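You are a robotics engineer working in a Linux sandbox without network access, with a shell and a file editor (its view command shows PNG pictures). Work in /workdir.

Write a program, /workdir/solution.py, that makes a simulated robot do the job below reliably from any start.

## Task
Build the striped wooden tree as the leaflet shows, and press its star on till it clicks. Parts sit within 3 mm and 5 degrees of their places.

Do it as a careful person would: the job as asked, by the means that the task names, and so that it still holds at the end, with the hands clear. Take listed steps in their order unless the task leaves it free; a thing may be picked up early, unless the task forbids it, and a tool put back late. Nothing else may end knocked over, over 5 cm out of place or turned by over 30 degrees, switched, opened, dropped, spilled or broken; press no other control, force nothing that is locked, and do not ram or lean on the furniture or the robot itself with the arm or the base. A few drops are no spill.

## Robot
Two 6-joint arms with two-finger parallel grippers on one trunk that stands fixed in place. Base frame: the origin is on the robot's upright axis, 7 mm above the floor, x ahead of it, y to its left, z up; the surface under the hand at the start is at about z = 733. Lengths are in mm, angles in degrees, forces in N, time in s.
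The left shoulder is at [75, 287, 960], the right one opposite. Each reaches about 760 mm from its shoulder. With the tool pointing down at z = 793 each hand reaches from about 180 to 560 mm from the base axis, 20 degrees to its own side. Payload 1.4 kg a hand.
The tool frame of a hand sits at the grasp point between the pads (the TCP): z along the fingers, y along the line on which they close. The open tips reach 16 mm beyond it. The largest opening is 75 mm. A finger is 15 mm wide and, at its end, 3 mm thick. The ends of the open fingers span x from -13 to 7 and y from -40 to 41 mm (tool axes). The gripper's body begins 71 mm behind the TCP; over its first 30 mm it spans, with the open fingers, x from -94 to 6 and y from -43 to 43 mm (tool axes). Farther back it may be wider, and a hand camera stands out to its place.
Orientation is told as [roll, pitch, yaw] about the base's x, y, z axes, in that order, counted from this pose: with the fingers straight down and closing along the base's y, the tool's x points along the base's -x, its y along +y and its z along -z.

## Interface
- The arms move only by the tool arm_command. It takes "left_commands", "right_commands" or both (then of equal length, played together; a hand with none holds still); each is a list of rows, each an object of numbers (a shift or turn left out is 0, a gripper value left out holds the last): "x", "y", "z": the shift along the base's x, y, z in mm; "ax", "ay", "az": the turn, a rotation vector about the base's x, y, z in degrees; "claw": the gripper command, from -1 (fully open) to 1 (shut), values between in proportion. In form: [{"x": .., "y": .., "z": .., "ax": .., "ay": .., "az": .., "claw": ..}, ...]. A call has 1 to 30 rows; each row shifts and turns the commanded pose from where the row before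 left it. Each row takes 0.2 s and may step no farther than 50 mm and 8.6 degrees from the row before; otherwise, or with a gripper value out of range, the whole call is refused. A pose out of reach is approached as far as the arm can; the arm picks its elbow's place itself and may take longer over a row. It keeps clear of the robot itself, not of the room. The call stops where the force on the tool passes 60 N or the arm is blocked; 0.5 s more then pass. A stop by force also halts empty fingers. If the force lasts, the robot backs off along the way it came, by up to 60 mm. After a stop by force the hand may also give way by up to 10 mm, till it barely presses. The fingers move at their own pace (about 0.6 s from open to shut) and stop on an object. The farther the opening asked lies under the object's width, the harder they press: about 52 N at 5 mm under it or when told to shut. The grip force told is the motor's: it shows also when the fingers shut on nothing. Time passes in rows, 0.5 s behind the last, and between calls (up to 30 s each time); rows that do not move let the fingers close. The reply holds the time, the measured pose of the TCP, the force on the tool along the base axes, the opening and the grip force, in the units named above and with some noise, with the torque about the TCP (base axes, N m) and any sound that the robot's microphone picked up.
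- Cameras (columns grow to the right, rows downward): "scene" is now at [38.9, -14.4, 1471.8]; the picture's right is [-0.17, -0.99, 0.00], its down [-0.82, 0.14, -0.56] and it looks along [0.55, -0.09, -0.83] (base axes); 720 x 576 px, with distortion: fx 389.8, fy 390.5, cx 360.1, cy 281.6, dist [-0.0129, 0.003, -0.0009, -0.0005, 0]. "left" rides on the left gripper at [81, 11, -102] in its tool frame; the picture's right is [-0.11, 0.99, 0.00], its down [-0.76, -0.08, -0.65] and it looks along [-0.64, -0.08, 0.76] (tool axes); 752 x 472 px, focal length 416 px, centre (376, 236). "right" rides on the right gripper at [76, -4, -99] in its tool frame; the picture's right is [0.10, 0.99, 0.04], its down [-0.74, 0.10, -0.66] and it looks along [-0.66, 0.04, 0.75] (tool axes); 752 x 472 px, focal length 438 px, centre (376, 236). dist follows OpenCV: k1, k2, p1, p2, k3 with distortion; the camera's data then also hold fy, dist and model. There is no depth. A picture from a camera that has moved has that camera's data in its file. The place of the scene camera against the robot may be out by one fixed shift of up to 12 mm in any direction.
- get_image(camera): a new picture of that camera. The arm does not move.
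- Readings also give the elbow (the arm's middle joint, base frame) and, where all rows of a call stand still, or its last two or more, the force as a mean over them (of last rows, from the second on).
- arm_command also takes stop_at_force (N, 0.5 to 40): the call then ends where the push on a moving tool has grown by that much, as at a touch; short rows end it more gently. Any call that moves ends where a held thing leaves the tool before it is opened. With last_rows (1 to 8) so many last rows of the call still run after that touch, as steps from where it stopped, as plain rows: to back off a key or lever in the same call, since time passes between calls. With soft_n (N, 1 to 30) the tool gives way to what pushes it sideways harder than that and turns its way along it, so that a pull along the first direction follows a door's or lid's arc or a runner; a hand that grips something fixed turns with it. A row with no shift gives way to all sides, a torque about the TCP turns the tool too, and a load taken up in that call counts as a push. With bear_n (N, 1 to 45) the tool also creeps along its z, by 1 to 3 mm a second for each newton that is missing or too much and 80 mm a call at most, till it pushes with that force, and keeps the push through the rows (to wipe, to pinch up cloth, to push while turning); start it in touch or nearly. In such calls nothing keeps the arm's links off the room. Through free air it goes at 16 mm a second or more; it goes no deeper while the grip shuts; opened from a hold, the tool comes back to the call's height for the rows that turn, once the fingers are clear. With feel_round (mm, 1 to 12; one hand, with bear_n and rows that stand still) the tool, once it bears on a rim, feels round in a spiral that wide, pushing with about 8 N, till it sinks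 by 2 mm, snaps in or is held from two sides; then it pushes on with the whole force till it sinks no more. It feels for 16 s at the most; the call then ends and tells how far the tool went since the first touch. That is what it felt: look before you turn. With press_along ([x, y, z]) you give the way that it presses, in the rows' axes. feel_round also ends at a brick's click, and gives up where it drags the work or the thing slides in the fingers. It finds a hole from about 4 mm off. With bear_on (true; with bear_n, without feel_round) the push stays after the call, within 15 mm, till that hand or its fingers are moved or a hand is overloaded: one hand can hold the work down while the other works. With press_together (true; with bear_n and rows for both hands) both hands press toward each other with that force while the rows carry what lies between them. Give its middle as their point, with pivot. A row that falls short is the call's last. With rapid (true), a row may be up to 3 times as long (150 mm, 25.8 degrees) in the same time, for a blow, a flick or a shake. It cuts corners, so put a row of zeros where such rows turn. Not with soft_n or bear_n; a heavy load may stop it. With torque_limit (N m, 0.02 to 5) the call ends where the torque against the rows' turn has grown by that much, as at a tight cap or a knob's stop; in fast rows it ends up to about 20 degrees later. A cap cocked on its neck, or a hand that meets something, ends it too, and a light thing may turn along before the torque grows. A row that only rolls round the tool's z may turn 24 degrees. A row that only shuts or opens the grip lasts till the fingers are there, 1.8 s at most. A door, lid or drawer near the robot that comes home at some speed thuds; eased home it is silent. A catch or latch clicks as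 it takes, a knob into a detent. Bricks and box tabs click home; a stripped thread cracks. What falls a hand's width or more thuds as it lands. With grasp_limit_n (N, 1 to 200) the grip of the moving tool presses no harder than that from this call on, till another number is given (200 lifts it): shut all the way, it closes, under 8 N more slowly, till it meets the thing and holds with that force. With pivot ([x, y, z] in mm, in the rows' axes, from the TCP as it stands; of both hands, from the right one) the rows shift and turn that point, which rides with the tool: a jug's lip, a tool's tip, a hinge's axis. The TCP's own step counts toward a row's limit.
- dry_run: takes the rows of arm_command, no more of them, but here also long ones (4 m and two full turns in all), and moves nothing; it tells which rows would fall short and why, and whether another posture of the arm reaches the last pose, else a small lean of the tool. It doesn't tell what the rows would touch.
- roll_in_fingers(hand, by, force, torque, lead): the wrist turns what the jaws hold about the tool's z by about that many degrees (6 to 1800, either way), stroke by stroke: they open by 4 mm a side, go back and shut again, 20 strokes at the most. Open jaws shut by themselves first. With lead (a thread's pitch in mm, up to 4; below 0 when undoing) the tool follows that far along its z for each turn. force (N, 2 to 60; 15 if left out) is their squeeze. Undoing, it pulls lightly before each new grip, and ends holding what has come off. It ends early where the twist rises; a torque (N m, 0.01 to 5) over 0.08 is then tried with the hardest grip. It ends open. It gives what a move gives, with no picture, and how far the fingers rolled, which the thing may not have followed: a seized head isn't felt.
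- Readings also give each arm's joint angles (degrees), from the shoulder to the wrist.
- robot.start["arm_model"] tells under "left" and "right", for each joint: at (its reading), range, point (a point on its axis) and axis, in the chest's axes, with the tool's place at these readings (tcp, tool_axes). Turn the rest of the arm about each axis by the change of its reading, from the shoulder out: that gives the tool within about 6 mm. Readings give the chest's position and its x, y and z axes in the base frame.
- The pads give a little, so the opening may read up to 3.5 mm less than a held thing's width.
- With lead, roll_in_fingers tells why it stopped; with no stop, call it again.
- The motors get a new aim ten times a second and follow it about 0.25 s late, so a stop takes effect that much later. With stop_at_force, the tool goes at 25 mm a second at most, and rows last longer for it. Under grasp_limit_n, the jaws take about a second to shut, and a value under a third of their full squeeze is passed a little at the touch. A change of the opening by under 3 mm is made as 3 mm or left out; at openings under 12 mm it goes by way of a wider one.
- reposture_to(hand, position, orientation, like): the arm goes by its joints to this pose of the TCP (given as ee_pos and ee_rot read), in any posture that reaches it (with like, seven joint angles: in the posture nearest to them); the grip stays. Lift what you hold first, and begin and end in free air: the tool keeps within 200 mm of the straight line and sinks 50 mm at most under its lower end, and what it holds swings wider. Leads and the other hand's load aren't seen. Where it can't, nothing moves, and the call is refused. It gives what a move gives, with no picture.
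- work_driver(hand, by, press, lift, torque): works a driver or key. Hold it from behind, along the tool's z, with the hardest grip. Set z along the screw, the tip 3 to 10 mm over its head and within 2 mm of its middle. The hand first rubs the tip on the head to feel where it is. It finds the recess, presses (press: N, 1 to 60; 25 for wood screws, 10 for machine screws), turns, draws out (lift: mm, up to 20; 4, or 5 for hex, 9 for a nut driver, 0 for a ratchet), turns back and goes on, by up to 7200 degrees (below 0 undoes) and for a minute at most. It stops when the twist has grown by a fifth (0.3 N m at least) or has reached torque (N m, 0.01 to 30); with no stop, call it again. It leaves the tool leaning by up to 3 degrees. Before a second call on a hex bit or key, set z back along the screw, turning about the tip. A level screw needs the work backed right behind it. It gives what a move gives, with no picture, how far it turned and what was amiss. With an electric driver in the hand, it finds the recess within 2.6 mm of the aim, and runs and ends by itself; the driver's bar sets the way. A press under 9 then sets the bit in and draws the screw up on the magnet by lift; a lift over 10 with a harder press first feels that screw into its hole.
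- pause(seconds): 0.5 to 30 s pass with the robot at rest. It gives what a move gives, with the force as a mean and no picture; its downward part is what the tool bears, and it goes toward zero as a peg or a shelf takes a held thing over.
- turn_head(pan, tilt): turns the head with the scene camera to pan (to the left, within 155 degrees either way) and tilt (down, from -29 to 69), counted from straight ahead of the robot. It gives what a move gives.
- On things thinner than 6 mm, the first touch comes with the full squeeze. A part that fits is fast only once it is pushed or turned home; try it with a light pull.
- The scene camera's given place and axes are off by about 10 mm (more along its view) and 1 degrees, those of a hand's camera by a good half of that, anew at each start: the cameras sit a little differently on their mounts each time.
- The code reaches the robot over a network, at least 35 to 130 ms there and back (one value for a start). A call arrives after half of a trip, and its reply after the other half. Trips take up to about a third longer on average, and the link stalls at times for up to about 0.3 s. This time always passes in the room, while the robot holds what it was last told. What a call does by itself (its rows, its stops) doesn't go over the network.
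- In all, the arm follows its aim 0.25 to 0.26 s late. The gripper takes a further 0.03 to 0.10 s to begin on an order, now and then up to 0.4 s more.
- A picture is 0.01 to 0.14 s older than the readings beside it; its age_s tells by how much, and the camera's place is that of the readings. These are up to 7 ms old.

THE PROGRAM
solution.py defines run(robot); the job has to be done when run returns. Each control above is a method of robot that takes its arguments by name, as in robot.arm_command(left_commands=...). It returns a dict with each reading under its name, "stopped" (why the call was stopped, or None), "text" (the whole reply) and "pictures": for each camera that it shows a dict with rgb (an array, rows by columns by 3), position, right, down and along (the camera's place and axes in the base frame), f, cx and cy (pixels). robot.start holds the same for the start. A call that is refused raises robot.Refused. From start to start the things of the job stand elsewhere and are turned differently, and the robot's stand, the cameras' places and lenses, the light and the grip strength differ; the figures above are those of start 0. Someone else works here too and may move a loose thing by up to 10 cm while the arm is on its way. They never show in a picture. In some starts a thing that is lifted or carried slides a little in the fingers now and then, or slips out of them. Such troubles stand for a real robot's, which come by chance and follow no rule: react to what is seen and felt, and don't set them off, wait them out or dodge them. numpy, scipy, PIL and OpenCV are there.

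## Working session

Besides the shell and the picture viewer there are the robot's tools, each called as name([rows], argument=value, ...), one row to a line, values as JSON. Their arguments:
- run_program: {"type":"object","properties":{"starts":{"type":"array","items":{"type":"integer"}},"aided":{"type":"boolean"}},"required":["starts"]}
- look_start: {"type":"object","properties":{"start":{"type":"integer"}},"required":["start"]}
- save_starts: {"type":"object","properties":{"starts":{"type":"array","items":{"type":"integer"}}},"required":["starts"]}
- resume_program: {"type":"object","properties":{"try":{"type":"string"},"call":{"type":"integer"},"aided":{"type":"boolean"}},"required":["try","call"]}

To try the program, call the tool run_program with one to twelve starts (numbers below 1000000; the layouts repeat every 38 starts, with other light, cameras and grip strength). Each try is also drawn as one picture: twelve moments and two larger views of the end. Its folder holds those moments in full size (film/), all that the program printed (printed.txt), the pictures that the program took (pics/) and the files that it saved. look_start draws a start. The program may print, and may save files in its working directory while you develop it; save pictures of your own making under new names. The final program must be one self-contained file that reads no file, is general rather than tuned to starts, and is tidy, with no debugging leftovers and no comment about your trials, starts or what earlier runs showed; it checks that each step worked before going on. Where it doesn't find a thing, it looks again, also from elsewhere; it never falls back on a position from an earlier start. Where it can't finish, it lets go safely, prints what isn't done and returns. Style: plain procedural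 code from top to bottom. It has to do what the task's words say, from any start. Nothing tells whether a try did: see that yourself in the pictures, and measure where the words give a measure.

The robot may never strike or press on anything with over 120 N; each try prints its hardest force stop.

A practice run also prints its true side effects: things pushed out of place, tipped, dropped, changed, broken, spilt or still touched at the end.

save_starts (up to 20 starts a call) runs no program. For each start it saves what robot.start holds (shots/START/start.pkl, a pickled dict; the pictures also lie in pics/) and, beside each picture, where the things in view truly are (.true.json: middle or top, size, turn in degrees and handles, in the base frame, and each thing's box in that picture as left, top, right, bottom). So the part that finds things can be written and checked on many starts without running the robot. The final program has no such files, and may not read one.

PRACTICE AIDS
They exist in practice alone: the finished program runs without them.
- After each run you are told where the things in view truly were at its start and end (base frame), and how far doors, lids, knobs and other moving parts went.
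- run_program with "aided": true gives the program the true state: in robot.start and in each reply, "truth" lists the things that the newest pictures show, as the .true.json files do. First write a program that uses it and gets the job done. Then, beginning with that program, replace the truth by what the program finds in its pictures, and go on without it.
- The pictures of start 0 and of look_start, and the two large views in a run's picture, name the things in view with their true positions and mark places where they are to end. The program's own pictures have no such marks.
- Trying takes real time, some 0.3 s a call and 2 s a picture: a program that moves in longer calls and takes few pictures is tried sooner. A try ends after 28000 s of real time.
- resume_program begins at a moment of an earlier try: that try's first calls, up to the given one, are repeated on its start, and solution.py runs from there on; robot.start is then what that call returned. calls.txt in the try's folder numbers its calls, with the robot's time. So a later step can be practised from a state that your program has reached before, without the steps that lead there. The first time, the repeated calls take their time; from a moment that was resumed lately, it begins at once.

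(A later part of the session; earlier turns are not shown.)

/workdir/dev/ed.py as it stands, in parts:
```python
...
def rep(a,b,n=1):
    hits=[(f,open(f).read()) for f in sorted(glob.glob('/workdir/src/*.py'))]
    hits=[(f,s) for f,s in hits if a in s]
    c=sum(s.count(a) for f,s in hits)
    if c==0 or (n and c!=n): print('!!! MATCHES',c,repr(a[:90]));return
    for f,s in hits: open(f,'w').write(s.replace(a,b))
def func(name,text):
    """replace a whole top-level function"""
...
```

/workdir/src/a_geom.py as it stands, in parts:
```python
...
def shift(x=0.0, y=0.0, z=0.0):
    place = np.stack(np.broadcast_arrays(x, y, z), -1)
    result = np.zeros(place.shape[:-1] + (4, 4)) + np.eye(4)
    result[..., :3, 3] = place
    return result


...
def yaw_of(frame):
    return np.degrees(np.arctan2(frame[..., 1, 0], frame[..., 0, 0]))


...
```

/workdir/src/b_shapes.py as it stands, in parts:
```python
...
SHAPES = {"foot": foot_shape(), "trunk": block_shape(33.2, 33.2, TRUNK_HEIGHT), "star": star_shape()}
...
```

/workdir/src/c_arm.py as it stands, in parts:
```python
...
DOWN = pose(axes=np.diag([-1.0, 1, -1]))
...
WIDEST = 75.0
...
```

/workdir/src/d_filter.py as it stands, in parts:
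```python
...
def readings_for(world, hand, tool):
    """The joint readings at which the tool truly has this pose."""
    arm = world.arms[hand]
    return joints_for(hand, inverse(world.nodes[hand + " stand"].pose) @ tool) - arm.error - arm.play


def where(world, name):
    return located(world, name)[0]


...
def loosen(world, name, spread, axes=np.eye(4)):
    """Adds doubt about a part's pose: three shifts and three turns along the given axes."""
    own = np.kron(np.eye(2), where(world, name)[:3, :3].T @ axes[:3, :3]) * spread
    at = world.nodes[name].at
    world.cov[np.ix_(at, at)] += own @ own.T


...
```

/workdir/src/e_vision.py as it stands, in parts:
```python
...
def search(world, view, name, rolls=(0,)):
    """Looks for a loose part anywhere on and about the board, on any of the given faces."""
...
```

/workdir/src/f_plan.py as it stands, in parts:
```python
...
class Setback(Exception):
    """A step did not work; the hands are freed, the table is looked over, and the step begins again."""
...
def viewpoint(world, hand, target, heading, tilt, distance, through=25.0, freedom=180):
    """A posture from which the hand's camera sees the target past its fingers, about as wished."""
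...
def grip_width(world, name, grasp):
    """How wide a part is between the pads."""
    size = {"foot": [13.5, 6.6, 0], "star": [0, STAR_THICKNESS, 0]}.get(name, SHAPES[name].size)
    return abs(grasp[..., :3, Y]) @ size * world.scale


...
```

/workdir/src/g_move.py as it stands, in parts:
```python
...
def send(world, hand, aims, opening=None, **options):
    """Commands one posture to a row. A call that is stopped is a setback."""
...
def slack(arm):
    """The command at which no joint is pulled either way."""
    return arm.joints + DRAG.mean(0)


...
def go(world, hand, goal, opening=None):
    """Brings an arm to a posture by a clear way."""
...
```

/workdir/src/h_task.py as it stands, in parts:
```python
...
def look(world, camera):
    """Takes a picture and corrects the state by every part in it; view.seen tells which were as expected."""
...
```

```bash
cd /workdir && sed -n 172,210p src/e_vision.py; cat src/f_plan.py src/g_move.py
```

```text
    return image


# ---------------------------------------------------------------- fitting edges

def solids(name, frame, scale):
    """The planes that bound each convex piece of a part, in the camera's frame."""
    return [(planes * [1, 1, 1, scale]) @ inverse(frame) for planes in SHAPES[name].planes]


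def hidden(points, pieces):
    result = np.zeros(len(points), bool)
    for planes in pieces:
        slope = points @ planes[:, :3].T
        cut = -(planes[:, 3] + 0.15) / np.where(abs(slope) < 1e-9, 1e-9, slope)
        result |= np.where(slope < 0, cut, 0).max(1) < np.minimum(np.where(slope >= 0, cut, 1).min(1), 1)
    return result


def edge_samples(view, name, frame, scale, others):
    """Points on the visible edges of a part, with their pixels and outward normals in the picture."""
    shape = SHAPES[name]
    ends, faces = shape.edges[:, :2] * scale, shape.edges[:, 2:]
    sight = unit(ends.mean(1) - inverse(frame)[:3, 3])
    facing = -(faces * sight[:, None]).sum(-1)
    rim = facing.min(1) < 0
    outward = faces.sum(1)
    grazed = unit(np.cross(ends[:, 1] - ends[:, 0], sight))
    grazed = np.where(rim[:, None], grazed * np.sign((grazed * outward).sum(1))[:, None], unit(outward))
    corner = outward / np.maximum(1 + (faces[:, 0] * faces[:, 1]).sum(1), 0.4)[:, None]
    rounding = (grazed - corner) * shape.rounding[:, None]

    in_camera = carried(frame, ends)
    run = np.diff(project(view.shot, in_camera), axis=1)[:, 0]
    span = length(run)
    usable = (facing.max(1) > 0.06) & (rim | (facing.min(1) > 0.15)) & (in_camera[..., Z].min(1) > 20) & (span > 3)
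    counts = np.where(usable, np.minimum(span / 2, 1.6 * span ** 0.65), 0).astype(int)
    edge = np.repeat(np.arange(len(ends)), counts)
    share = (np.arange(len(edge)) - (np.cumsum(counts) - counts)[edge] + 0.5) / counts[edge]


# ---------------------------------------------------------------- keeping clear, choosing grasps

HOVER = 30.0
REST = {"left": np.array([42.0, -12, 105, 77, 90, 0]), "right": np.array([-42.0, -12, 105, 77, 90, 0])}


class Setback(Exception):
    """A step did not work; the hands are freed, the table is looked over, and the step begins again."""


def box_round(frame, corners):
    return frame @ pose((corners.min(0) + corners.max(0)) / 2), np.ptp(corners, axis=0) / 2


def part_boxes(world, name):
    shape = SHAPES[name]
    return [box_round(where(world, name), body * world.scale)
            for body in (shape.bodies if name == "foot" else [shape.corners])]


def room_boxes(world, table_top):
    """The table, the robot's platform and mast, the leaflet, and whatever lies beyond the board's ends."""
    deep, wide = BOARD_HALF * world.scale
    board = world.board @ shift(z=world.level)
    return [box_round(board, grid((-900, 900), (-1200, 1200), (-300, table_top))),
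            box_round(np.eye(4), PLATFORM), box_round(np.eye(4), grid((-150, 40), (-50, 50), (890, 1550))),
            box_round(board @ shift(deep + 45) @ spin(Y, 20), grid((0, 300), (-350, 350), (0, 290))),
            box_round(board, grid((-80, 400), (wide + 70, wide + 400), (0, 100))),
            box_round(board, grid((-80, 400), (-wide - 70, -wide - 400), (0, 100)))]


def box_gaps(points, box):
    beyond = abs(carried(inverse(box[0]), points)) - box[1]
    return length(np.maximum(beyond, 0)) + np.minimum(beyond.max(-1), 0)


def part_points(world, name):
    """Points along the edges of a part and of what rides on it, in its own frame."""
    points = [np.linspace(a, b, int(length(b - a) / 14) + 2) * world.scale for a, b in SHAPES[name].edges[:, :2]]
    points += [carried(world.nodes[rider].pose, part_points(world, rider)) for rider in riders(world, name)]
    return np.unique(np.vstack(points).round(1), axis=0)


def clearance(world, hand, postures, opening, ignored=(), laden=False, both_arms=True):
    """For each posture, how near the arm (if laden, with what it holds) comes to anything."""
    held = riders(world, hand)
    on_tool = [hand_balls(opening, world.nodes[hand + " camera"].pose)]
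    on_tool += [np.pad(carried(world.nodes[name].pose, part_points(world, name)), ((0, 0), (0, 1)))
                for name in held if laden]
    frames = true_links(world, hand, postures)
    middles, radii = link_balls(frames, np.vstack(on_tool))
    ignored = [*ignored, *held, *(rider for name in held for rider in riders(world, name))]
    boxes = room_boxes(world, -8 if "table" in ignored else 0)
    boxes += [box for name in known_parts(world) if name not in ignored for box in part_boxes(world, name)]
    rough, rough_radii = link_balls(frames, ROUGH_HAND)
    result = np.full(len(postures), 60.0)
    for box in boxes:
        near = (box_gaps(rough, box) - rough_radii).min(-1) < result + (200 if held and laden else 25)
        result[near] = np.minimum(result[near], (box_gaps(middles[near], box) - radii).min(-1))
    if both_arms:
        other, other_radii = link_balls(true_links(world, OTHER[hand], world.arms[OTHER[hand]].joints), ROUGH_HAND)
        gaps = length(rough[:, :, None] - other) - rough_radii[:, None] - other_radii
        result = np.minimum(result, gaps.min((1, 2)) - 10)
    return result


def strides(postures, others):
    """Roughly how far the hand travels between postures."""
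    return length((postures - others) * [7, 7, 6, 4, 3, 2])


def route(world, hand, goal):
    """Postures that lead from where the arm is to the goal, well clear of everything on the way."""
    arm = world.arms[hand]
    ends = np.array([arm.joints, goal])
    stations = [ends]
    for end, tool in zip(ends, true_links(world, hand, ends)[-1]):
        ways = grid((0, -50, -130), (0, 50, 110, 180, 250))[1:]
        for back in (unit(tool[:2, 3] - SHOULDER[hand][:2]), -unit(tool[:2, X])):
            stations.append(readings_for(world, hand, shift(*np.outer(back, ways[:, 0]), ways[:, 1]) @ tool))
        stations += [[[end[0], *high, roll] for roll in (0, end[5])] for high in ((-12, 90, 75, 90), (-30, 100, 65, 90))]
    stations = np.vstack(stations)
    gaps = clearance(world, hand, stations, arm.opening, laden=True)
    stations = np.vstack([ends, stations[2:][(gaps[2:] > 12) & (joint_room(stations[2:]) > 3)]])
    costs = strides(stations[:, None], stations) + 60
    checked = set()
    while True:
        total, before = dijkstra(costs, indices=1, return_predecessors=True)
        if np.isinf(total[0]):
            raise Setback(f"the {hand} arm has no clear way")
        path = [0]
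        while path[-1] != 1:
            path.append(before[path[-1]])
        for i, j in [leg for leg in zip(path, path[1:]) if leg not in checked]:
            postures = np.linspace(stations[i], stations[j], int(costs[i, j] / 18))
            wanted = (np.minimum(gaps[:2], 0.6 * gaps[:2]) - 1 + 0.08 * strides(postures[:, None], ends)).min(1)
            if (clearance(world, hand, postures, arm.opening, laden=True) < np.minimum(wanted, 25)).any():
                costs[i, j] = costs[j, i] = np.inf
                break
            checked.add((i, j))
        else:
            return stations[path[1:]]


def viewpoint(world, hand, target, heading, tilt, distance, through=25.0, freedom=180):
    """A posture from which the hand's camera sees the target past its fingers, about as wished."""
    lens = world.nodes[hand + " camera"].pose[:3, 3]
    turn, lean, zoom = grid(np.linspace(-freedom, freedom, 13), (-15, -7, 0, 7, 15), (0.85, 1, 1.2, 1.4)).T
    seen = lens + np.outer(distance * zoom, unit(np.array([0, 0, through]) - lens))
    postures = readings_for(
        world, hand, pose(target) @ spin(Z, heading + turn) @ spin(Y, -tilt - lean) @ DOWN @ shift(*-seen.T))
    costs = abs(turn) / 30 + abs(lean) / 10 + abs(zoom - 1) * 5 + cramp(world, hand, postures, WIDEST, 15, 40)
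    if not np.isfinite(costs.min()):
        raise Setback(f"the {hand} hand finds no place to look from")
    return postures[costs.argmin()]


def cramp(world, hand, postures, opening, least, ample, **options):
    """A cost for postures near their joints' limits or near things; infinite where they won't do."""
    room = joint_room(postures)
    costs = np.full(len(postures), np.inf)
    if (room > 4).any():
        gaps = clearance(world, hand, postures[room > 4], opening, **options)
        costs[room > 4] = np.where(gaps > least, 3 * ramp(gaps, ample, least) ** 2, np.inf)
    return costs + ramp(room, 12, 4) + 3 * ramp(postures[:, 2], 65, 32) ** 2


def grasps_for(world, name):
    """Poses of the tool in a part's frame, with the pads on two of its upright faces."""
    sides, backs, tilts = (0, 180), [0], (-28, -20, -10, 0, 10, 20, 28, 35)
    if name == "foot":
        sides, height, tilts = (0, 90, 180, 270), POST_TOP * world.scale - 20, (0, 15, 30, 45, 60)
    elif name == "star":
        height = STAR_MIDDLE * world.scale - 2
    elif name == "trunk":
        sides, backs, height = (0, 90, 180, 270), (-5, 5), 17
    else:
        backs, height = np.linspace(-1, 1, 5) * max(SHAPES[name].size[X] * world.scale / 2 - 20, 4), 12.8
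    side, back, tilt = grid(sides, backs, tilts).T
    return spin(Z, side) @ shift(-back, 0, height) @ spin(Y, -tilt) @ DOWN @ shift(z=-8)


def grip_width(world, name, grasp):
    """How wide a part is between the pads."""
    size = {"foot": [13.5, 6.6, 0], "star": [0, STAR_THICKNESS, 0]}.get(name, SHAPES[name].size)
    return abs(grasp[..., :3, Y]) @ size * world.scale


def seat_of(world, name):
    """The height at which a part sits on the foot."""
    return world.scale * (PLATE_HEIGHT + sum(SHAPES[lower].size[Z] for lower in ORDER[:ORDER.index(name)]))


def lowest_hold(world, hand, name, grasps):
    """How far down the post a part can be led before the post's top would meet the hand."""
    balls = hand_balls(WIDEST, world.nodes[hand + " camera"].pose)
    middles, radii = carried(grasps, balls[:, :3]), balls[:, 3]
    over = (abs(middles[..., X]) < 12 + radii) & (abs(middles[..., Y]) < 9 + radii)
    roof = np.where(over, middles[..., Z] - radii, np.inf).min(-1)
    return np.maximum(seat_of(world, name), POST_TOP * world.scale - roof + 3)


def threading(world, hand, name, grasps):
    """For each grasp: the cost of leading the part down the post, and which way round it is done best."""
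    low = lowest_hold(world, hand, name, grasps)
    costs = [sum(cramp(world, hand, readings_for(world, hand, where(world, "foot") @ shift(z=z) @ spin(Z, way) @ grasps),
                       45, 2, 8, ignored=["foot", name] + riders(world, "foot"), both_arms=False)
                 for z in (POST_TOP * world.scale + HOVER, low)) for way in (0, 180)]
    return np.min(costs, 0) + ((low - seat_of(world, name)) / 25) ** 1.5, 180 * np.argmin(costs, 0)


def backed_off(tool, distance=65):
    """Where the tool waits over a grasp."""
    return shift(*np.moveaxis(distance * unit([0, 0, 2] - tool[..., :3, Z]), -1, 0)) @ tool


def reaching(world, hand, name, tools, opening):
    """For each tool pose at a part, the cost of coming down to it with open fingers."""
    return sum(cramp(world, hand, readings_for(world, hand, at), wide, least, ample, both_arms=False,
                     ignored=[name, "table"])
               for at, wide, least, ample in ((tools, opening, 3, 14), (backed_off(tools), opening, 8, 20)))


def best_grasp(world, name):
    """The hand and grasp with which a part can be both taken and threaded, or None."""
    grasps = grasps_for(world, name)
    opening = grip_width(world, name, grasps).max() + 20
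    costs = np.array([reaching(world, hand, name, where(world, name) @ grasps, opening)
                      + threading(world, hand, name, grasps)[0] for hand in HANDS])
    side, index = np.unravel_index(costs.argmin(), costs.shape)
    return (HANDS[side], grasps[index], costs.min()) if np.isfinite(costs.min()) else None


def free_room(world, name, places):
    """For each place of a part, how far it would lie from the other parts and from the board's rim."""
    points = part_points(world, name)
    points = carried(places, points[points[:, Z] < 70])
    rim = (BOARD_HALF * world.scale - abs(carried(inverse(world.board), points)[..., :2])).min((1, 2))
    gaps = [box_gaps(points, box).min(1) for other in known_parts(world)
            if other not in [name] + riders(world, name) for box in part_boxes(world, other)]
    return np.min(gaps + [np.full(len(places), 200)], 0), rim


def stands_for(world):
    """Places for the foot at which both hands can work on the post, the best first."""
    x, y, yaw = grid(range(300, 501, 10), range(-90, 91, 10), (-24, -12, 0, 12, 24)).T
    places = shift(x, y, world.level) @ spin(Z, yaw)
    gaps, rim = free_room(world, "foot", places)
    reach = np.hypot(x - SHOULDER["left"][X], abs(y) + SHOULDER["left"][Y])
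    costs = 3 * ramp(gaps, 50, 8) ** 2 + 4 * ramp(reach, 440, 540) ** 2 + ramp(x, 360, 300) + abs(yaw) / 20
    usable = (gaps > 8) & (rim > 5) & (reach < 540)
    return places[usable][costs[usable].argsort()]


# ---------------------------------------------------------------- moving soft arms

# How far each joint trails its command while it slides, and how far a short push must lead to move it at all:
# the first row for falling angles, the second for rising ones. Both are learnt further on the way.
DRAG = np.array([[-0.4, -1.2, -1.0, -1.0, -1.0, -0.9], [0.4, 0.7, 0.6, 1.0, 1.0, 0.9]])
STICK = np.array([[-0.4, -1.6, -1.3, -1.0, -0.8, -0.6], [0.4, 1.3, 1.0, 1.0, 0.8, 0.6]])
PUSH_YIELD = np.array([0.55, 0.8, 0.8, 0.75, 0.75, 0.75])
JOINTS = np.arange(6)


def take_in(world, reply):
    world.reply = reply
    for hand, arm in world.arms.items():
        note_joints(world, hand, joints_for(hand, read_pose(reply, hand)))
        arm.opening = reply[hand + "_grip_width"]


def send(world, hand, aims, opening=None, **options):
    """Commands one posture to a row. A call that is stopped is a setback."""
    arm = world.arms[hand]
    rows = []
    for tool in links(hand, np.array(aims))[-1]:
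        way, arm.aim = way_between(arm.aim, tool), tool
        count = int(max(length(way[:3]) / 48, length(way[3:]) / 8.3)) + 1
        rows += [dict(zip(("x", "y", "z", "ax", "ay", "az"), (way / count).tolist())) for _ in range(count)]
    if opening is not None:
        rows[0]["claw"] = float(np.clip(1 - 2 * opening / WIDEST, -1, 1))
    for first in range(0, len(rows), 30):
        take_in(world, world.robot.arm_command(**{hand + "_commands": rows[first:first + 30]}, **options))
        if world.reply["stopped"]:
            arm.aim = read_pose(world.reply, hand)
            raise Setback(f"the {hand} arm was stopped: {world.reply['stopped']}")


def slack(arm):
    """The command at which no joint is pulled either way."""
    return arm.joints + DRAG.mean(0)


def set_fingers(world, hand, opening):
    send(world, hand, [slack(world.arms[hand])] * 4, opening)


def glide(world, hand, postures, stride, opening=None):
    """Moves through postures with a soft start and stop, leading each joint by its friction."""
    arm = world.arms[hand]
    postures = np.vstack([arm.joints, postures])
    gone = np.r_[0, np.cumsum(strides(postures[1:], postures[:-1]))]
    shares = (1 - np.cos(np.linspace(0, np.pi, int(gone[-1] / stride + gone[-1] ** 0.5 / 6) + 3))) / 2
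    path = np.array([np.interp(shares * gone[-1], gone, angles) for angles in postures.T]).T
    ahead = path[np.minimum(np.arange(len(path) - 1) + 2, len(path) - 1)] - path[np.maximum(np.arange(len(path) - 1) - 1, 0)]
    rising = (ahead > 0).astype(int)
    moving = ramp(abs(ahead), 0.02, 0.15)
    aims = path[1:] + moving * arm.drag[rising, JOINTS] + (1 - moving) * DRAG.mean(0)
    send(world, hand, np.vstack([aims, aims[-1]]), opening)
    arm.drag[rising[-1], JOINTS] += 0.2 * np.clip(path[-1] - arm.joints, -0.6, 0.6) * (abs(path[-1] - path[0]) > 3)


def go(world, hand, goal, opening=None):
    """Brings an arm to a posture by a clear way."""
    if opening is not None and abs(world.arms[hand].opening - opening) > 3:
        set_fingers(world, hand, opening)
    if strides(world.arms[hand].joints, goal) > 15:
        for station in route(world, hand, goal):
            glide(world, hand, station, 35 if riders(world, hand) else 50)


def slide(world, hand, tool, stride=12, opening=None):
    """Moves the tool along a straight line."""
    start = where(world, hand)
    step = step_between(start, tool)
    postures = readings_for(world, hand, np.array([nudged(start, step * share) for share in np.linspace(0.1, 1, 10)]))
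    if joint_room(postures).min() < -1:
        raise Setback(f"the {hand} arm can't reach that far")
    glide(world, hand, postures, stride, opening)


def push_joints(world, hand, wanted):
    """Turns joints by small angles with one short push."""
    arm = world.arms[hand]
    before, rising, moving = arm.joints, (wanted > 0).astype(int), abs(wanted) > 0.04
    aim = np.where(moving, before + arm.stick[rising, JOINTS] + wanted / PUSH_YIELD, slack(arm))
    send(world, hand, [aim, aim, slack(arm) + wanted + 0.3 * moving * (DRAG - DRAG.mean(0))[rising, JOINTS]])
    arm.stick[rising, JOINTS] += moving * np.clip(before + wanted - arm.joints, -0.4, 0.4) * 0.6
    arm.stick = np.clip(arm.stick / STICK, 0.3, 2.5) * STICK


def settle(world, hand, name, goal, tolerance):
    """Nudges the hand, or the part it holds, to a pose; the two big joints stick, so they are spared if possible."""
    tolerance = np.asarray(tolerance)
    for _ in range(10):
        frame = where(world, name)
        miss = way_between(frame, goal) / tolerance
        if abs(miss).max() < 1:
            return True
        effect = twists(pose(-frame[:3, 3])) @ joint_twists(true_links(world, hand, world.arms[hand].joints))
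        effect /= tolerance[:, None]
        for used in ([1, 0, 0, 1, 1, 1], [1, 1, 0, 1, 1, 1], [1, 0, 1, 1, 1, 1], [1] * 6):
            wanted = np.linalg.lstsq(np.vstack([effect * used, 0.15 * np.eye(6)]), np.pad(miss, (0, 6)), rcond=None)[0]
            if abs(miss - effect @ wanted).max() < 0.85:
                break
        push_joints(world, hand, np.clip(wanted, -3, 3))
    return False
```

```bash
cd /workdir && cat src/h_task.py dev/hook.py dev/replay.py dev/load.py dev/mk.sh dev/ed.py dev/t7.py
```

```text
# ---------------------------------------------------------------- looking

DISTINCT_FIRST = ["green", "teal", "blue", "purple", "red", "pink", "star", "orange", "foot", "trunk", "cream"]


def look(world, camera):
    """Takes a picture and corrects the state by every part in it; view.seen tells which were as expected."""
    view = take_view(world, camera)
    if view is None:
        raise Setback(f"the {camera} camera doesn't see the board")
    names = [name for name in DISTINCT_FIRST if name in known_parts(world)]
    view.seen = {name: follow(world, view, name) for name in names}
    if any(view.seen.values()):
        view.seen.update({name: follow(world, view, name) for name in names if view.seen[name] is False})
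    return view


def look_at(world, hand, name):
    """Makes sure of a loose part's place with a hand's camera, also if it was moved a little."""
    loosen(world, name, [3, 3, 0.1, 0, 0, 3])
    view = look(world, hand)
    if not (view.seen[name] or search(world, view, name)):
        raise Setback(f"the {name} part is not where it was")


def rest(world, hand):
    go(world, hand, REST[hand])
    if world.arms[hand].opening < WIDEST - 3 and not riders(world, hand):
        set_fingers(world, hand, WIDEST)


def bearing(hand, point):
    away = point[:2] - SHOULDER[hand][:2]
    return np.degrees(np.arctan2(away[Y], away[X]))


def look_over(world, hand, point, turn=0, tilt=0):
    """A picture of a spot on the table from well above it."""
    target = np.r_[point[:2], world.level]
    go(world, hand, viewpoint(world, hand, target, bearing(hand, point) + turn, tilt, 300, 35, 60), WIDEST)
    send(world, hand, [slack(world.arms[hand])])
    return look(world, hand)


def survey(world):
    """Looks over the table with the arms out of the way, and finds the parts that are not where they were."""
    for hand in HANDS:
        rest(world, hand)
    view = look(world, "scene")
    for name in DISTINCT_FIRST:
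        if view.seen.get(name, False) is False and world.nodes[name].parent is None:
            search(world, view, name)
    return view


def calibrate(world):
    """Shows the parts to each hand's camera from several sides, so that the filter learns the arms' errors."""
    for hand in HANDS:
        places = np.array([where(world, name)[:2, 3] for name in known_parts(world)])
        nearest = places[length(places - SHOULDER[hand][:2] * [1, 0.6] - [330, 0]).argsort()[:4]]
        for point, turn, tilt in zip(nearest, (0, 50, -50, 0), (-10, -5, -5, 15)):
            look_over(world, hand, (point + nearest.mean(0)) / 2, turn, tilt)
        rest(world, hand)
    find_board(world, survey(world))


# ---------------------------------------------------------------- taking and putting down

def pick(world, hand, name, grasp):
    """Takes a part with the given grasp and lifts it."""
    width = grip_width(world, name, grasp)
    go(world, hand, readings_for(world, hand, backed_off(where(world, name) @ grasp)), width + 20)
    for _ in range(3):
        look_at(world, hand, name)
        waiting = backed_off(where(world, name) @ grasp)
        if abs(way_between(where(world, hand), waiting)).max() < 8:
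            break
        go(world, hand, readings_for(world, hand, waiting))
    slide(world, hand, shift(z=1) @ where(world, name) @ grasp)
    if look(world, hand).seen[name] is False:
        raise Setback(f"the {name} part is not between the fingers")
    settle(world, hand, hand, where(world, name) @ grasp, [1.5, 1.5, 2, 2, 2, 2])
    hand_over(world, name, hand)
    set_fingers(world, hand, 0)
    if abs(world.arms[hand].opening - width + 1.2) > 3.5:
        raise Setback(f"the fingers did not close on the {name} part")
    centre_in_fingers(world, name)
    slide(world, hand, shift(z=45) @ where(world, hand))
    check_hold(world, hand, name)


def centre_in_fingers(world, name):
    """Closing pads push a part to their middle and turn its faces flat against them."""
    node = world.nodes[name]
    across = node.pose[:3, abs(node.pose[Y, :3]).argmax()]
    squared = nudged(np.eye(4), np.r_[0, 0, 0, np.degrees(np.cross(across, [0, np.sign(across[Y]), 0]))]) @ node.pose
    off_middle = (squared @ shift(z=SHAPES[name].size[Z] * world.scale / 2))[Y, 3]
    assume(world, name, node.parent, shift(y=-off_middle) @ squared, [1.5, 0.7, 1.5, 1, 2, 1])


def check_hold(world, hand, name):
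    """Sees that a part is still in the fingers, and how it sits there now."""
    loosen(world, name, [1.5, 0.2, 1.5, 0.3, 2, 0.3], where(world, hand))
    view = look(world, hand)
    if world.arms[hand].opening < 2 or view.seen[name] is False:
        raise Setback(f"the {name} part does not sit in the fingers as it should")
    return view


def let_go(world, hand, name):
    """Opens the fingers and backs away."""
    hand_over(world, name, None)
    set_fingers(world, hand, world.arms[hand].opening + 20)
    slide(world, hand, backed_off(where(world, hand), 45))


def put_down(world, hand, name, place):
    go(world, hand, readings_for(world, hand, shift(z=45) @ place @ inverse(world.nodes[name].pose)))
    check_hold(world, hand, name)
    slide(world, hand, place @ inverse(world.nodes[name].pose), 8)
    frame = where(world, name)
    let_go(world, hand, name)
    lay(world, name, shift(*frame[:2, 3], world.level) @ spin(Z, yaw_of(frame)))
    look_at(world, hand, name)


def carry_foot(world):
    """Stands the foot where both hands can work on it."""
    grasps = grasps_for(world, "foot")
    taking = [reaching(world, hand, "foot", where(world, "foot") @ grasps, 35) for hand in HANDS]
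    for stand in stands_for(world)[:10]:
        costs = np.array([[taking[side] + reaching(world, hand, "foot", stand @ spin(Z, way) @ grasps, 35)
                           for way in (0, 180)] for side, hand in enumerate(HANDS)])
        if np.isfinite(costs.min()):
            side, way, index = np.unravel_index(costs.argmin(), costs.shape)
            pick(world, HANDS[side], "foot", grasps[index])
            put_down(world, HANDS[side], "foot", stand @ spin(Z, 180 * way))
            return
    raise Setback("there is no way to stand the foot within reach")


# ---------------------------------------------------------------- building

def watch_post(world, hand, ahead):
    """Places a hand's camera so that it sees the top of the post from the side."""
    foot = where(world, "foot")
    target = foot[:3, 3] + ahead + [0, 0, POST_TOP * world.scale]
    heading = min((yaw_of(foot) + side + 180) % 360 - 180 for side in (-90, 90)) + 180 * (hand == "right")
    go(world, hand, viewpoint(world, hand, target, heading, 40, 280, -15, 36), WIDEST)
    send(world, hand, [slack(world.arms[hand])])


def over_post(world, name, height):
    """The pose of a held part in line with the post, at a height above the foot's underside."""
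    foot = where(world, "foot")
    return foot @ shift(z=height) @ spin(Z, 180 * (foot[:3, X] @ where(world, name)[:3, X] < 0))


def line_up(world, hand, name):
    """Brings the held part's hole just over the post, watched by both hands' cameras."""
    top = POST_TOP * world.scale
    for attempt in range(8):
        loosen(world, "foot", [1, 1, 0.1, 0, 0, 1])
        own, side = check_hold(world, hand, name), look(world, OTHER[hand])
        if not (side.seen["foot"] or own.seen["foot"]):
            raise Setback("the foot is not where it was")
        goal = over_post(world, name, top + 7)
        miss = way_between(where(world, name), goal)
        if length(miss[:2]) < 1.1 and abs(miss[Z]) < 5 and abs(miss[3:]).max() < 2:
            return
        if length(miss[:3]) > 8:
            slide(world, hand, goal @ inverse(world.nodes[name].pose), 8)
        settle(world, hand, name, goal, [0.6, 0.6, 3.5, 1.2, 1.2, 1.2])
    raise Setback(f"the {name} part does not come in line with the post")


def dip(world, hand, name, height):
    """Lowers the held part by the shoulder alone, which moves it straight down at the post's height."""
    lever = length(where(world, name)[:2, 3] - SHOULDER[hand][:2]) - 20
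    for _ in range(4):
        drop = seen_from(world, "foot", name)[0][Z, 3] - height
        if drop < 2:
            break
        push_joints(world, hand, np.eye(6)[1] * np.degrees(min(drop, 12) / lever))


def thread(world, hand, name):
    """Leads the held part over the post and down it."""
    top = POST_TOP * world.scale
    grasp = inverse(world.nodes[name].pose)
    way = threading(world, hand, name, grasp[None])[1][0]
    go(world, hand, readings_for(world, hand, where(world, "foot") @ shift(z=top + HOVER) @ spin(Z, way) @ grasp))
    watch_post(world, OTHER[hand], 0.4 * (where(world, name) - where(world, hand))[:3, 3] * [1, 1, 0])
    line_up(world, hand, name)
    if name == "star":
        return press_star(world, hand)
    dip(world, hand, name, top - 12)
    check_hold(world, hand, name)
    look(world, OTHER[hand])
    if seen_from(world, "foot", name)[0][Z, 3] > top - 5:
        raise Setback(f"the {name} part did not go onto the post")
    grasp = inverse(world.nodes[name].pose)
    slide(world, hand, over_post(world, name, lowest_hold(world, hand, name, grasp) + 1) @ grasp, 10)
    seat = over_post(world, name, seat_of(world, name))
    let_go(world, hand, name)
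    assume(world, name, "foot", inverse(where(world, "foot")) @ seat, [0.5, 0.5, 0.6, 0.5, 0.5, 2.5])
    loosen(world, "foot", [4, 4, 0.1, 0, 0, 3])
    if not look(world, OTHER[hand]).seen[name]:
        raise Setback(f"the {name} part does not sit in its place")


def press_star(world, hand):
    dip(world, hand, "star", POST_TOP * world.scale - 8)
    look(world, OTHER[hand])


def run(robot):
    world = new_world(robot)
    for hand in HANDS:
        glide(world, hand, REST[hand], 50)
    survey(world)
    calibrate(world)
    carry_foot(world)
    for name in ORDER:
        survey(world)
        hand, grasp, _ = best_grasp(world, name)
        pick(world, hand, name, grasp)
        thread(world, hand, name)


# ======== development harness (not part of the final program)
import sys, pickle, traceback, time
np.set_printoptions(precision=1, suppress=True, linewidth=200)
_W = SimpleNamespace(world=None, depth=0, calls=0, fits={}, views=[], keep=False)
class _Rec:
    def __init__(s, r): s.r = r; s.start = r.start; s.Refused = r.Refused; s.f = open('rec.pkl', 'wb'); s.put('start', {}, r.start)
    def put(s, n, k, v):
        v = dict(v); v['pictures'] = {c: {a: b for a, b in p.items() if a != 'rgb'} for c, p in (v.get('pictures') or {}).items()}
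        pickle.dump((n, k, v), s.f); s.f.flush()
    def __getattr__(s, n):
        def f(**k):
            v = getattr(s.r, n)(**k); s.put(n, k, v); _W.calls += 1; return v
        return f
def _say(*a): print('%4d %5.0f' % (_W.calls, _W.world.reply['t']) + ' ' * _W.depth, *a)
def _wrap(name, after=None, enter=True):
    if name not in globals(): return
    f = globals()[name]
    def g(*a, **k):
        if enter: _say(name, *[x for x in a[1:] if isinstance(x, str)])
        _W.depth += 1
        try: r = f(*a, **k)
        finally: _W.depth -= 1
        if after: after(r, *a, **k)
        return r
    globals()[name] = g
def _nw(r, *a): _W.world = r
_wrap('new_world', _nw, False)
def _fp(r, w, v, n, *a): _W.fits[n] = r
_wrap('fit_part', _fp, False)
def _lk(v, w, c, *a):
    held = [n for h in HANDS for n in riders(w, h) if n != 'foot']
    rel = ''
    if held and 'foot' in known_parts(w):
        e = way_between(over_post(w, held[0], POST_TOP * w.scale), where(w, held[0]))
        rel = 'inhand %s' % step_between(np.eye(4), inverse(w.nodes[held[0]].pose))[:3] + (' post %s' % e if length(e[:2]) < 30 else '')
    _say('look', c, sum(map(bool, v.seen.values())), ' '.join('%s%s:%.2f/%.0f' % ('' if v.seen.get(n) else '!', n, f.support, f.surprise) for n, f in _W.fits.items() if f and (not v.seen.get(n) or n in held)), rel)
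    if _W.keep and _W.keep(_W.calls):
        im = draw(w, v, _W.fits); im = im if c == 'scene' else im[::-1, ::-1].copy()
        cv2.putText(im, '%d %s' % (_W.calls, c), (5, 22), 0, .8, (0, 255, 255), 2); _W.views.append(im)
    _W.fits = {}
_wrap('look', _lk, False)
def _se(r, w, v, n, *a): _W.fits = {}; (_W.calls > 8 or not r) and _say('search', v.camera, n, r, (where(w, n)[:3, 3], round(float(yaw_of(where(w, n)))), round(float(tilt_of(where(w, n))))) if r else '')
_wrap('search', _se, False)
def _st(r, w, h, n, g, t): _say('settled', n, r, way_between(g, where(w, n)))
_wrap('settle', _st, False)
def _sl(r, w, h, g, *a, **k): _say('slid', way_between(g, where(w, h)), 'F', w.reply[h + '_force'])
_wrap('slide', _sl, False)
def _sf(r, w, h, o, *a): o < 70 and _say('fingers', round(float(o)), w.arms[h].opening, w.reply[h + '_finger_force'])
_wrap('set_fingers', _sf, False)
def _ti(r, w, L):
    ex = [(k, v) for k, v in L.items() if not k.startswith(('left_', 'right_', 'chest', 'head', 'left joints', 'right joints')) and k not in ('t', 'text', 'truth', 'pictures') and v is not None]
    if ex: _say('>>>', ex)
_wrap('take_in', _ti, False)
for _n in 'survey calibrate pick put_down carry_foot thread line_up dip press_star let_go relay recover turn_over scan'.split(): _wrap(_n)
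def _si(s, m): Exception.__init__(s, m); _say('SETBACK', m)
Setback.__init__ = _si
_run = run
def run(robot):
    out = sys.stdout; sys.stdout = open('out.txt', 'w', buffering=1)
    try: _run(_Rec(robot))
    except Exception: traceback.print_exc(file=sys.stdout)
    sys.stdout = out
    print(open('out.txt').read().splitlines()[-1][:200])
# usage: replay.py run [call numbers to draw...]
exec(open('/workdir/dev/load.py').read())
RUN=glob.glob('/workdir/runs/'+sys.argv[1])[0]
if os.environ.get('NEW'): exec(open('/workdir/dev/hook.py').read())
else: exec(open(RUN+'/solution.py').read())
def records(run):
    f=open(run+'/rec.pkl','rb');L=[]
    while True:
        try: L.append(pickle.load(f))
        except EOFError: return L
class Done(BaseException): pass
class Fake:
    Refused=type('Refused',(Exception,),{})
    def __init__(s,last): s.L=records(RUN);s.last=last;s.pics=sorted(glob.glob(RUN+'/pics/*.png'),key=lambda p:int(os.path.basename(p).split('_')[0]))[3:];s.start=s.L[0][2]
    def __getattr__(s,n):
        def f(**k):
            if _W.calls>=min(s.last,len(s.L)-1): raise Done
            _W.calls+=1;m,kk,v=s.L[_W.calls]
            if m!=n or set(k)!=set(kk) or k.get('camera')!=kk.get('camera'): print('DIVERGED at',_W.calls,file=sys.stderr);raise Done
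            for c,p in v['pictures'].items(): p['rgb']=cv2.imread(s.pics.pop(0))[...,::-1].copy()
            return v
        return f
want=list(map(int,sys.argv[2:]));_W.keep=lambda c:c in want
out=sys.stdout;sys.stdout=open('/workdir/dev/replay.txt','w')
try: _run(Fake(max(want) if want else 1e9))
except (Done,Setback): pass
finally: sys.stdout.close();sys.stdout=out
w=_W.world
if _W.views: sheet(_W.views,min(3,len(_W.views)) if len(_W.views)!=4 else 2,'/workdir/dev/a.png',.8 if len(_W.views) not in(1,2,4) else 1)
import glob,pickle,json,sys,time,os
for _f in sorted(glob.glob('/workdir/src/*.py')): exec(compile(open(_f).read(),_f,'exec'))
np.set_printoptions(precision=2,suppress=True,linewidth=190)
if 'DRAG' not in globals(): DRAG=STICK=np.zeros(6)
def short(n): return n.split()[0] if 'slat' in n else n.split()[-1]
def truths(st):
    T={}
    for k in('scene','left','right'):
        for t in json.load(open(f'/workdir/shots/{st}/pics/000_{k}.true.json'))['things']: T[short(t['name'])]=t
    return T
def middle(w,n):
    c=carried(where(w,n),np.array([[0,0,SHAPES[n].size[2]*w.scale/2]]))[0];return c
def draw(w,v,fits=None,cover=True):
    im=np.ascontiguousarray(v.shot['rgb'][...,::-1]).copy()
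    if cover:
        e=cv2.morphologyEx((v.cover<FAR).astype(np.uint8),cv2.MORPH_GRADIENT,np.ones((2,2)))>0;im[e]=(255,120,0)
        e=cv2.morphologyEx(board_area(w,v,0).astype(np.uint8),cv2.MORPH_GRADIENT,np.ones((2,2)))>0;im[e]=(0,255,255)
    for n,f in (fits or {}).items():
        if f is None: continue
        for u,m in zip(f.samples.pixels,f.met):
            x,y=np.round(u).astype(int);im[max(y,0):y+2,max(x,0):x+2]=(0,255,0) if m>.5 else (0,0,255)
    return im
def sheet(ims,cols,out,sc=1):
    ims=[cv2.resize(i,None,fx=sc,fy=sc,interpolation=cv2.INTER_AREA) for i in ims]
    H=max(i.shape[0] for i in ims);W=max(i.shape[1] for i in ims)
    ims=[np.pad(i,((0,H-i.shape[0]),(0,W-i.shape[1]),(0,0))) for i in ims]
    while len(ims)%cols: ims.append(ims[0]*0)
    cv2.imwrite(out,np.vstack([np.hstack(ims[k:k+cols]) for k in range(0,len(ims),cols)]))
cd /workdir; cat src/*.py dev/hook.py $1 > solution.py; python -c "import solution"
import glob
def rep(a,b,n=1):
    hits=[(f,open(f).read()) for f in sorted(glob.glob('/workdir/src/*.py'))]
    hits=[(f,s) for f,s in hits if a in s]
    c=sum(s.count(a) for f,s in hits)
    if c==0 or (n and c!=n): print('!!! MATCHES',c,repr(a[:90]));return
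    for f,s in hits: open(f,'w').write(s.replace(a,b))
def func(name,text):
    """replace a whole top-level function"""
    import re
    for f in sorted(glob.glob('/workdir/src/*.py')):
        s=open(f).read();m=re.search(r'^def %s\(.*?(?=\n\n\n|\Z)'%name,s,re.S|re.M)
        if m:
            t=text.strip('\n');rest=s[m.end():]
            if not t: s=(s[:m.start()].rstrip('\n')+(rest or '\n'))
            else: s=s[:m.start()]+t+(rest or '\n')
            open(f,'w').write(s);return
    print('!!! NO FUNC',name)
exec(open('/workdir/dev/load.py').read())
def truth_world(st):
    start=pickle.load(open(f'shots/{st}/start.pkl','rb'));T=truths(st)
    w=new_world(SimpleNamespace(start=start))
    w.scale=T['board']['size'][0]/780;w.level=T['board']['foot_top_z'][0]+6;w.board=shift(*T['board']['centre'][:2])@spin(Z,(T['board']['yaw']+180)%180-90)
    for n in PARTS:
        if n in T: w.nodes[n].pose=shift(*T[n]['centre'][:2],w.level)@spin(Z,T[n]['yaw'])
    for h in HANDS: w.arms[h].joints=REST[h]
    return w
if __name__=='__main__' and len(sys.argv)<2:
  print(links('left',REST['left'])[-1])
  for st in range(38):
    w=truth_world(st);t0=time.time()
    if 'foot' not in known_parts(w): w.nodes['foot'].pose=shift(500,0,w.level)
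    S=stands_for(w)
    if not len(S): print(st,'NO STAND');continue
    msg='%2d foot(%3.0f,%4.0f)->(%3.0f,%3.0f,%3.0f)g%2.0f'%(st,*where(w,'foot')[:2,3],*S[0][:2,3],yaw_of(S[0]),free_room(w,'foot',S[:1])[0][0]);w.nodes['foot'].pose=S[0]
    for n in ORDER:
        if n in known_parts(w):
            g=best_grasp(w,n)
            if g is None: msg+=' **%s(%.0f,%.0f,%.0f)'%(n,*where(w,n)[:2,3],yaw_of(where(w,n)))
            else: msg+=' %s%+.0f/%.0f/%.0f'%(g[0][0],-np.degrees(np.arcsin(g[1][2,0])),lowest_hold(w,g[0],n,g[1])-seat_of(w,n),g[2])
        w.nodes[n].parent='foot';w.nodes[n].pose=shift(z=seat_of(w,n))
    print(msg)
  print(time.time()-t0)
```

View /workdir/start0/pics/000_scene.png

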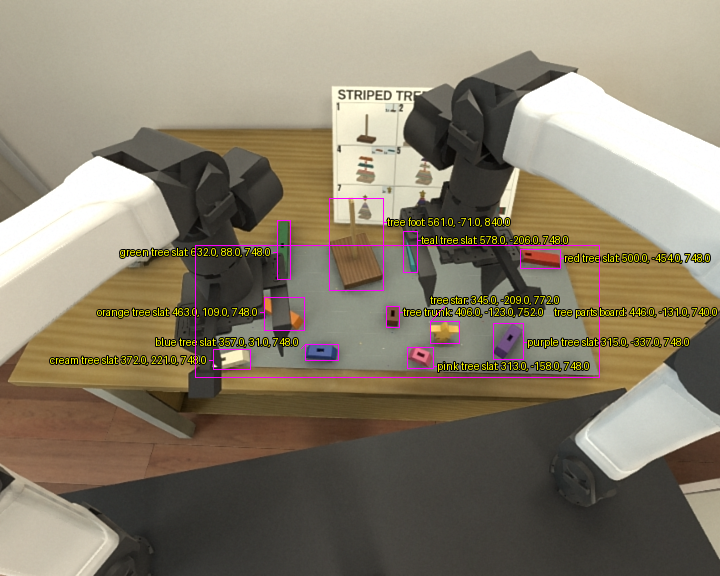

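```bash
cd /workdir && cat > /tmp/e.py <<'EOF'
exec(open('/workdir/dev/ed.py').read())
func('look_at','''
def look_at(world, hand, name):
    """Makes sure of a loose part's place with a hand's camera, also if it was moved a little."""
    loosen(world, name, [3, 3, 0.1, 0, 0, 3])
    view = look(world, hand)
    if view.seen[name] is False and not search(world, view, name):
        raise Setback(f"the {name} part is not where it was")
''')
rep('''    width = grip_width(world, name, grasp)
    go(world, hand, readings_for(world, hand, backed_off''','''    width = grip_width(world, name, grasp)
    middle = (where(world, name) @ shift(z=SHAPES[name].size[Z] / 2))[:3, 3]
    heading = yaw_of(where(world, name) @ grasp @ DOWN)
    go(world, hand, viewpoint(world, hand, middle, heading, 0, 240 + SHAPES[name].size[Z] / 2), WIDEST)
    send(world, hand, [slack(world.arms[hand])])
    look_at(world, hand, name)
    go(world, hand, readings_for(world, hand, backed_off''')
EOF
python /tmp/e.py; sed -i 's/for st in range(38):/for st in [s for s in range(38) if "board" in truths(s)]:/' dev/t7.py; python dev/t7.py | tail -40; sh dev/mk.sh
```

```text
 [  -0.17    0.     -0.98 1021.04]
 [   0.      0.      0.      1.  ]]
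 0 foot(561, -71)->(460,-20,  0)g28 r+35/81/7 l+35/0/0 r+28/26/2 r+35/0/0 l+35/30/2 l+35/0/0 r+35/0/0 l+35/0/1 **pink(313,-158,-125) r+35/0/0
 1 foot(393, -89)->(370,-50,  0)g41 l+28/82/6 l+28/0/0 r+20/28/1 r+35/2/0 r+28/0/0 l+28/0/0 **purple(227,-426,152) r+20/0/0 r+10/0/0 r+20/0/0
 2 foot(582, -70)->(440,-80,  0)g 9 **trunk(404,-91,-107) l+28/0/2 **red(630,-274,106) r+28/10/0 r+20/6/1 l+35/0/2 r+20/0/0 l+35/0/3 r+20/0/0 r+28/0/0
 3 foot(491, 148)->(450, 70,-12)g25 l+35/74/6 l+28/0/0 **red(441,-226,12) l+35/0/1 l+28/0/0 l+20/0/0 l+20/0/0 l+20/0/0 l+35/0/0 l+28/0/0
 4 foot(549,  85)->(470, 30,-12)g15 **trunk(440,48,-115) l+28/0/2 l+35/0/0 **teal(623,-307,-105) l+28/0/0 l+35/1/1 r+35/0/3 l+35/0/0 **pink(595,-126,-104) **star(427,-70,79)
 5 foot(515, -63)->(380, 20,  0)g33 l+35/78/5 r+35/44/2 l+35/0/0 r+35/0/0 l+28/1/0 l+28/0/0 r+28/0/0 l+20/0/0 r+20/0/1 r+35/0/0
 6 foot(435,  -3)->(330, 90,  0)g40 r+35/85/6 l+20/52/3 r-20/14/1 r-20/0/1 l+10/0/1 l+20/0/0 l+20/0/0 l+20/0/0 **pink(195,-133,-105) l+10/0/1
 7 foot(490,  79)->(440,  0,  0)g28 l+35/75/5 l+28/0/0 r+35/0/0 l+35/49/3 l+28/0/0 l+28/0/0 r+28/0/3 r+35/0/0 r+35/0/1 r+35/0/0
 8 foot(564, -46)->(390, 50,  0)g36 l+35/79/6 l+28/0/0 r+35/0/0 r+35/0/0 l+28/0/0 l+10/0/0 r+35/0/0 l+20/0/0 r+35/0/0 r+35/0/0
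 9 foot(471,  87)->(360, 30,  0)g24 r+35/82/6 r+28/0/1 l+35/30/1 r+35/0/0 l+35/3/0 l+20/0/0 r+28/0/0 l+20/0/0 r+28/0/0 r+35/0/0
10 foot(246, -31)->(370,-50,  0)g32 l+35/81/6 r+35/0/1 r+28/26/1 r+20/39/2 l+35/0/0 l+28/0/0 r+20/0/0 r+28/0/0 r+20/0/0 r+20/0/0
11 foot(442,-127)->(380,-60,  0)g43 r-28/49/4 l+28/0/3 r+35/0/0 r+28/17/1 l+35/0/0 l+35/0/0 r+20/0/0 r+28/0/0 r+20/0/0 r+28/0/0
12 foot(406, 160)->(340, 90,  0)g36 l+10/90/7 l+10/36/2 r+28/38/4 l+10/32/2 l+10/15/1 l+10/0/0 r+35/0/0 l+28/0/0 r+35/0/0 r+35/0/1
13 foot(477, -56)->(360, 60,  0)g41 l-28/46/5 l+35/49/3 r+28/28/1 r+35/0/0 l+28/10/0 **cream(564,118,-106) r+35/0/0 l+20/0/0 r+35/0/1 l+35/0/0
14 foot(565, -37)->(460, 10,  0)g29 l+35/89/7 r+35/0/0 l+35/0/0 r+35/0/0 l+35/0/0 l+35/0/0 r+35/0/1 l+35/0/0 r+35/0/0 l+35/0/1
15 foot(548,  45)->(420, 30,  0)g12 **trunk(455,43,-74) l+28/0/0 l+20/36/2 r+35/0/0 l+35/0/0 l+35/0/3 r+35/0/0 l+28/0/0 **pink(485,-340,-113) r+35/0/0
16 foot(518, -79)->(460,  0,  0)g28 l+35/88/7 **green(611,-134,-85) l+35/29/1 l+35/0/0 l+35/0/0 l+35/0/0 r+35/0/0 l+35/0/0 r+35/0/0 r+35/0/0
17 foot(513,  47)->(460,  0,  0)g37 l+35/73/6 l+28/0/0 r+35/0/0 r+35/0/0 l+35/0/0 r+35/0/0 r+35/0/0 l+35/0/1 r+35/0/0 r+35/0/0
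18 foot(407, -42)->(400,-10,  0)g37 l+35/82/6 r+28/0/0 r+35/0/0 r+20/19/1 r+28/0/0 l+28/0/0 r+20/0/0 l+35/0/0 r+28/0/0 l+35/0/0
19 foot(474, 109)->(420, 20,  0)g37 l+35/77/5 r+28/0/0 l+28/40/2 l+35/31/2 r+28/1/0 l+20/0/0 r+35/0/0 l+28/0/0 r+20/0/13 l+35/0/0
20 foot(525,  46)->(410,  0,  0)g10 **trunk(374,-3,8) l+28/0/0 l+35/30/2 r+35/0/1 r+28/0/0 **cream(461,250,124) r+35/0/1 l+28/0/0 **pink(714,-150,-28) r+28/0/0
21 foot(580,  -1)->(410, 20,  0)g 9 **trunk(376,33,12) l+28/0/0 l+35/48/3 **teal(610,-290,77) l+28/1/0 l+20/0/0 r+35/0/0 l+28/0/0 r+35/0/0 r+35/0/0
22 foot(507,  58)->(410,  0,  0)g11 **trunk(375,15,3) r+28/0/0 r+20/38/2 l+35/20/2 l+35/36/3 l+28/0/0 r+28/0/0 l+35/0/0 r+35/0/0 r+35/0/0
23 foot(593, -29)->(440,-30,  0)g11 **trunk(405,-40,-116) l+35/70/5 r+35/71/5 r+28/38/2 l+35/0/0 l+35/0/4 r+28/0/0 l+35/0/0 r+35/0/0 r+35/0/0
24 foot(443,-124)->(430,-20,  0)g31 r+35/78/6 r+28/0/0 r+35/27/1 l+28/12/0 l+35/1/0 **cream(558,87,-100) r+35/0/0 **blue(240,-64,-178) r+28/0/0 r+35/0/0
26 foot(554,-137)->(500,-10, 24)g34 l+35/82/6 l+35/0/0 r+20/37/2 r+35/0/0 l+35/0/4 r+20/0/0 r+28/0/0 l+35/0/0 r+20/0/0 r+28/0/0
27 foot(550,  53)->(370,-20,  0)g10 l+35/83/6 r+35/0/0 r+20/28/2 r+20/36/2 l+28/5/0 l+20/0/0 r+20/0/0 r+20/0/0 r+20/0/0 r+28/0/0
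28 foot(557,  41)->(430, 70,  0)g24 l+20/90/8 l+28/51/3 r+35/48/5 l+35/2/0 r+35/0/1 l+20/0/0 r+35/0/2 l+20/0/0 r+35/0/2 **star(374,-69,88)
29 foot(558,  12)->(390, 20,  0)g34 r+35/81/6 r+28/0/0 l+28/27/1 r+35/19/1 l+28/3/0 l+20/5/1 r+28/0/0 l+20/0/0 r+28/0/0 r+35/0/0
30 foot(482, 155)->(390,-90,-12)g 9 r+20/92/7 r+35/44/2 l+35/0/0 r+28/24/1 **orange(207,393,11) l+35/0/1 r+20/0/0 l+35/0/0 **pink(426,-89,-93) l+35/0/2
31 foot(563, -49)->(430,-10,  0)g41 r+35/77/6 r+28/0/0 r+35/0/1 r+35/0/1 l+28/0/0 l+28/0/0 r+28/0/0 l+35/0/0 r+20/0/2 r+35/0/0
32 foot(401, -35)->(410,  0,  0)g47 l+35/83/6 l+28/67/5 r+35/0/0 r+28/12/1 r+28/6/0 l+35/0/7 r+28/0/0 l+28/0/0 **pink(190,-237,-178) l+35/0/0
33 foot(555,  -2)->(410,  0,-12)g 9 **trunk(442,1,80) l+35/50/7 r+35/0/0 r-28/0/1 l+28/0/0 l+28/0/0 r+35/0/0 **blue(347,-75,-107) r+35/0/0 r+35/0/0
34 foot(420, 121)->(400, 90,  0)g26 l-28/38/3 l+28/0/0 **red(368,-262,60) r+35/29/6 l+20/6/0 l+10/0/0 r+35/0/1 l+20/0/0 **pink(259,-244,-40) l+20/0/0
35 foot(578, -32)->(410, 30, 12)g21 r+35/82/7 r+35/47/3 l-28/0/1 r+35/0/0 l+35/0/0 l+20/0/0 r+35/0/0 l+28/0/0 r+35/0/0 r+35/0/0
36 foot(505,  52)->(340, 80,  0)g10 **trunk(371,65,-121) l+20/53/3 r-28/0/1 r+28/13/1 l+28/7/0 l+10/1/0 l+35/0/0 l+10/0/0 l+20/0/0 r+35/0/1
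37 foot(479, -19)->(430,  0,  0)g44 l+28/94/8 l+28/0/0 r+35/0/0 r+35/0/0 r+35/1/0 r+28/0/0 r+28/0/0 r+28/0/0 r+35/0/0 r+35/0/0
0.627284049987793
```

run_program(starts=[17])

```text
start 17: the program ran to its end; ended at 455 s after 285 calls; force stops 0; side effects: none; picture: runs/013_start17/film.png
truly, at the start (base frame, mm): tree foot middle [513.0, 47.0, 838.0], turned 23.0 degrees; tree trunk middle [370.0, 102.0, 754.0], turned 77.0 degrees; green tree slat middle [445.0, 290.0, 750.0], turned 31.0 degrees; red tree slat middle [633.0, -230.0, 749.0], turned 18.0 degrees; teal tree slat middle [483.0, -95.0, 750.0], turned 7.0 degrees; orange tree slat middle [298.0, 45.0, 750.0], turned -102.0 degrees; cream tree slat middle [242.0, 279.0, 750.0], turned 71.0 degrees; purple tree slat middle [519.0, -259.0, 750.0], turned -83.0 degrees; blue tree slat middle [309.0, 231.0, 750.0], turned 28.0 degrees; pink tree slat middle [317.0, -154.0, 750.0], turned -134.0 degrees; tree star middle [356.0, -52.0, 773.0], turned 97.0 degrees; tree parts board middle [424.0, 36.0, 743.0], turned -80.0 degrees; painted t-shirt middle [494.0, 631.0, 768.0], its own corners (two of the hem, then the upper outer ends) [[570.0, 650.0, 738.0], [501.0, 628.0, 738.0], [427.0, 719.0, 737.0], [562.0, 566.0, 737.0]], the middle of its top edge [407.0, 637.0, 741.0], 20% lying open; tree leaflet middle [720.0, 177.0, 869.0], turned -84.0 degrees
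truly, at the end (base frame, mm): tree foot middle [455.0, 9.0, 838.0], turned 0.0 degrees; tree trunk middle [455.0, 9.0, 776.0], turned -180.0 degrees; green tree slat middle [455.0, 9.0, 797.0], turned 0.0 degrees; red tree slat middle [455.0, 9.0, 813.0], turned 0.0 degrees; teal tree slat middle [455.0, 9.0, 830.0], turned 0.0 degrees; orange tree slat middle [455.0, 9.0, 847.0], turned -180.0 degrees; cream tree slat middle [242.0, 279.0, 750.0], turned 71.0 degrees; purple tree slat middle [519.0, -259.0, 750.0], turned -83.0 degrees; blue tree slat middle [309.0, 231.0, 750.0], turned 28.0 degrees; pink tree slat middle [317.0, -154.0, 750.0], turned -134.0 degrees; tree star middle [356.0, -52.0, 773.0], turned 97.0 degrees; tree parts board middle [424.0, 36.0, 743.0], turned -80.0 degrees; painted t-shirt middle [494.0, 631.0, 768.0], its own corners (two of the hem, then the upper outer ends) [[570.0, 650.0, 738.0], [501.0, 628.0, 738.0], [427.0, 719.0, 737.0], [562.0, 566.0, 737.0]], the middle of its top edge [407.0, 637.0, 741.0], 20% lying open
<run_path>.Setback: the fingers did not close on the cream part
```

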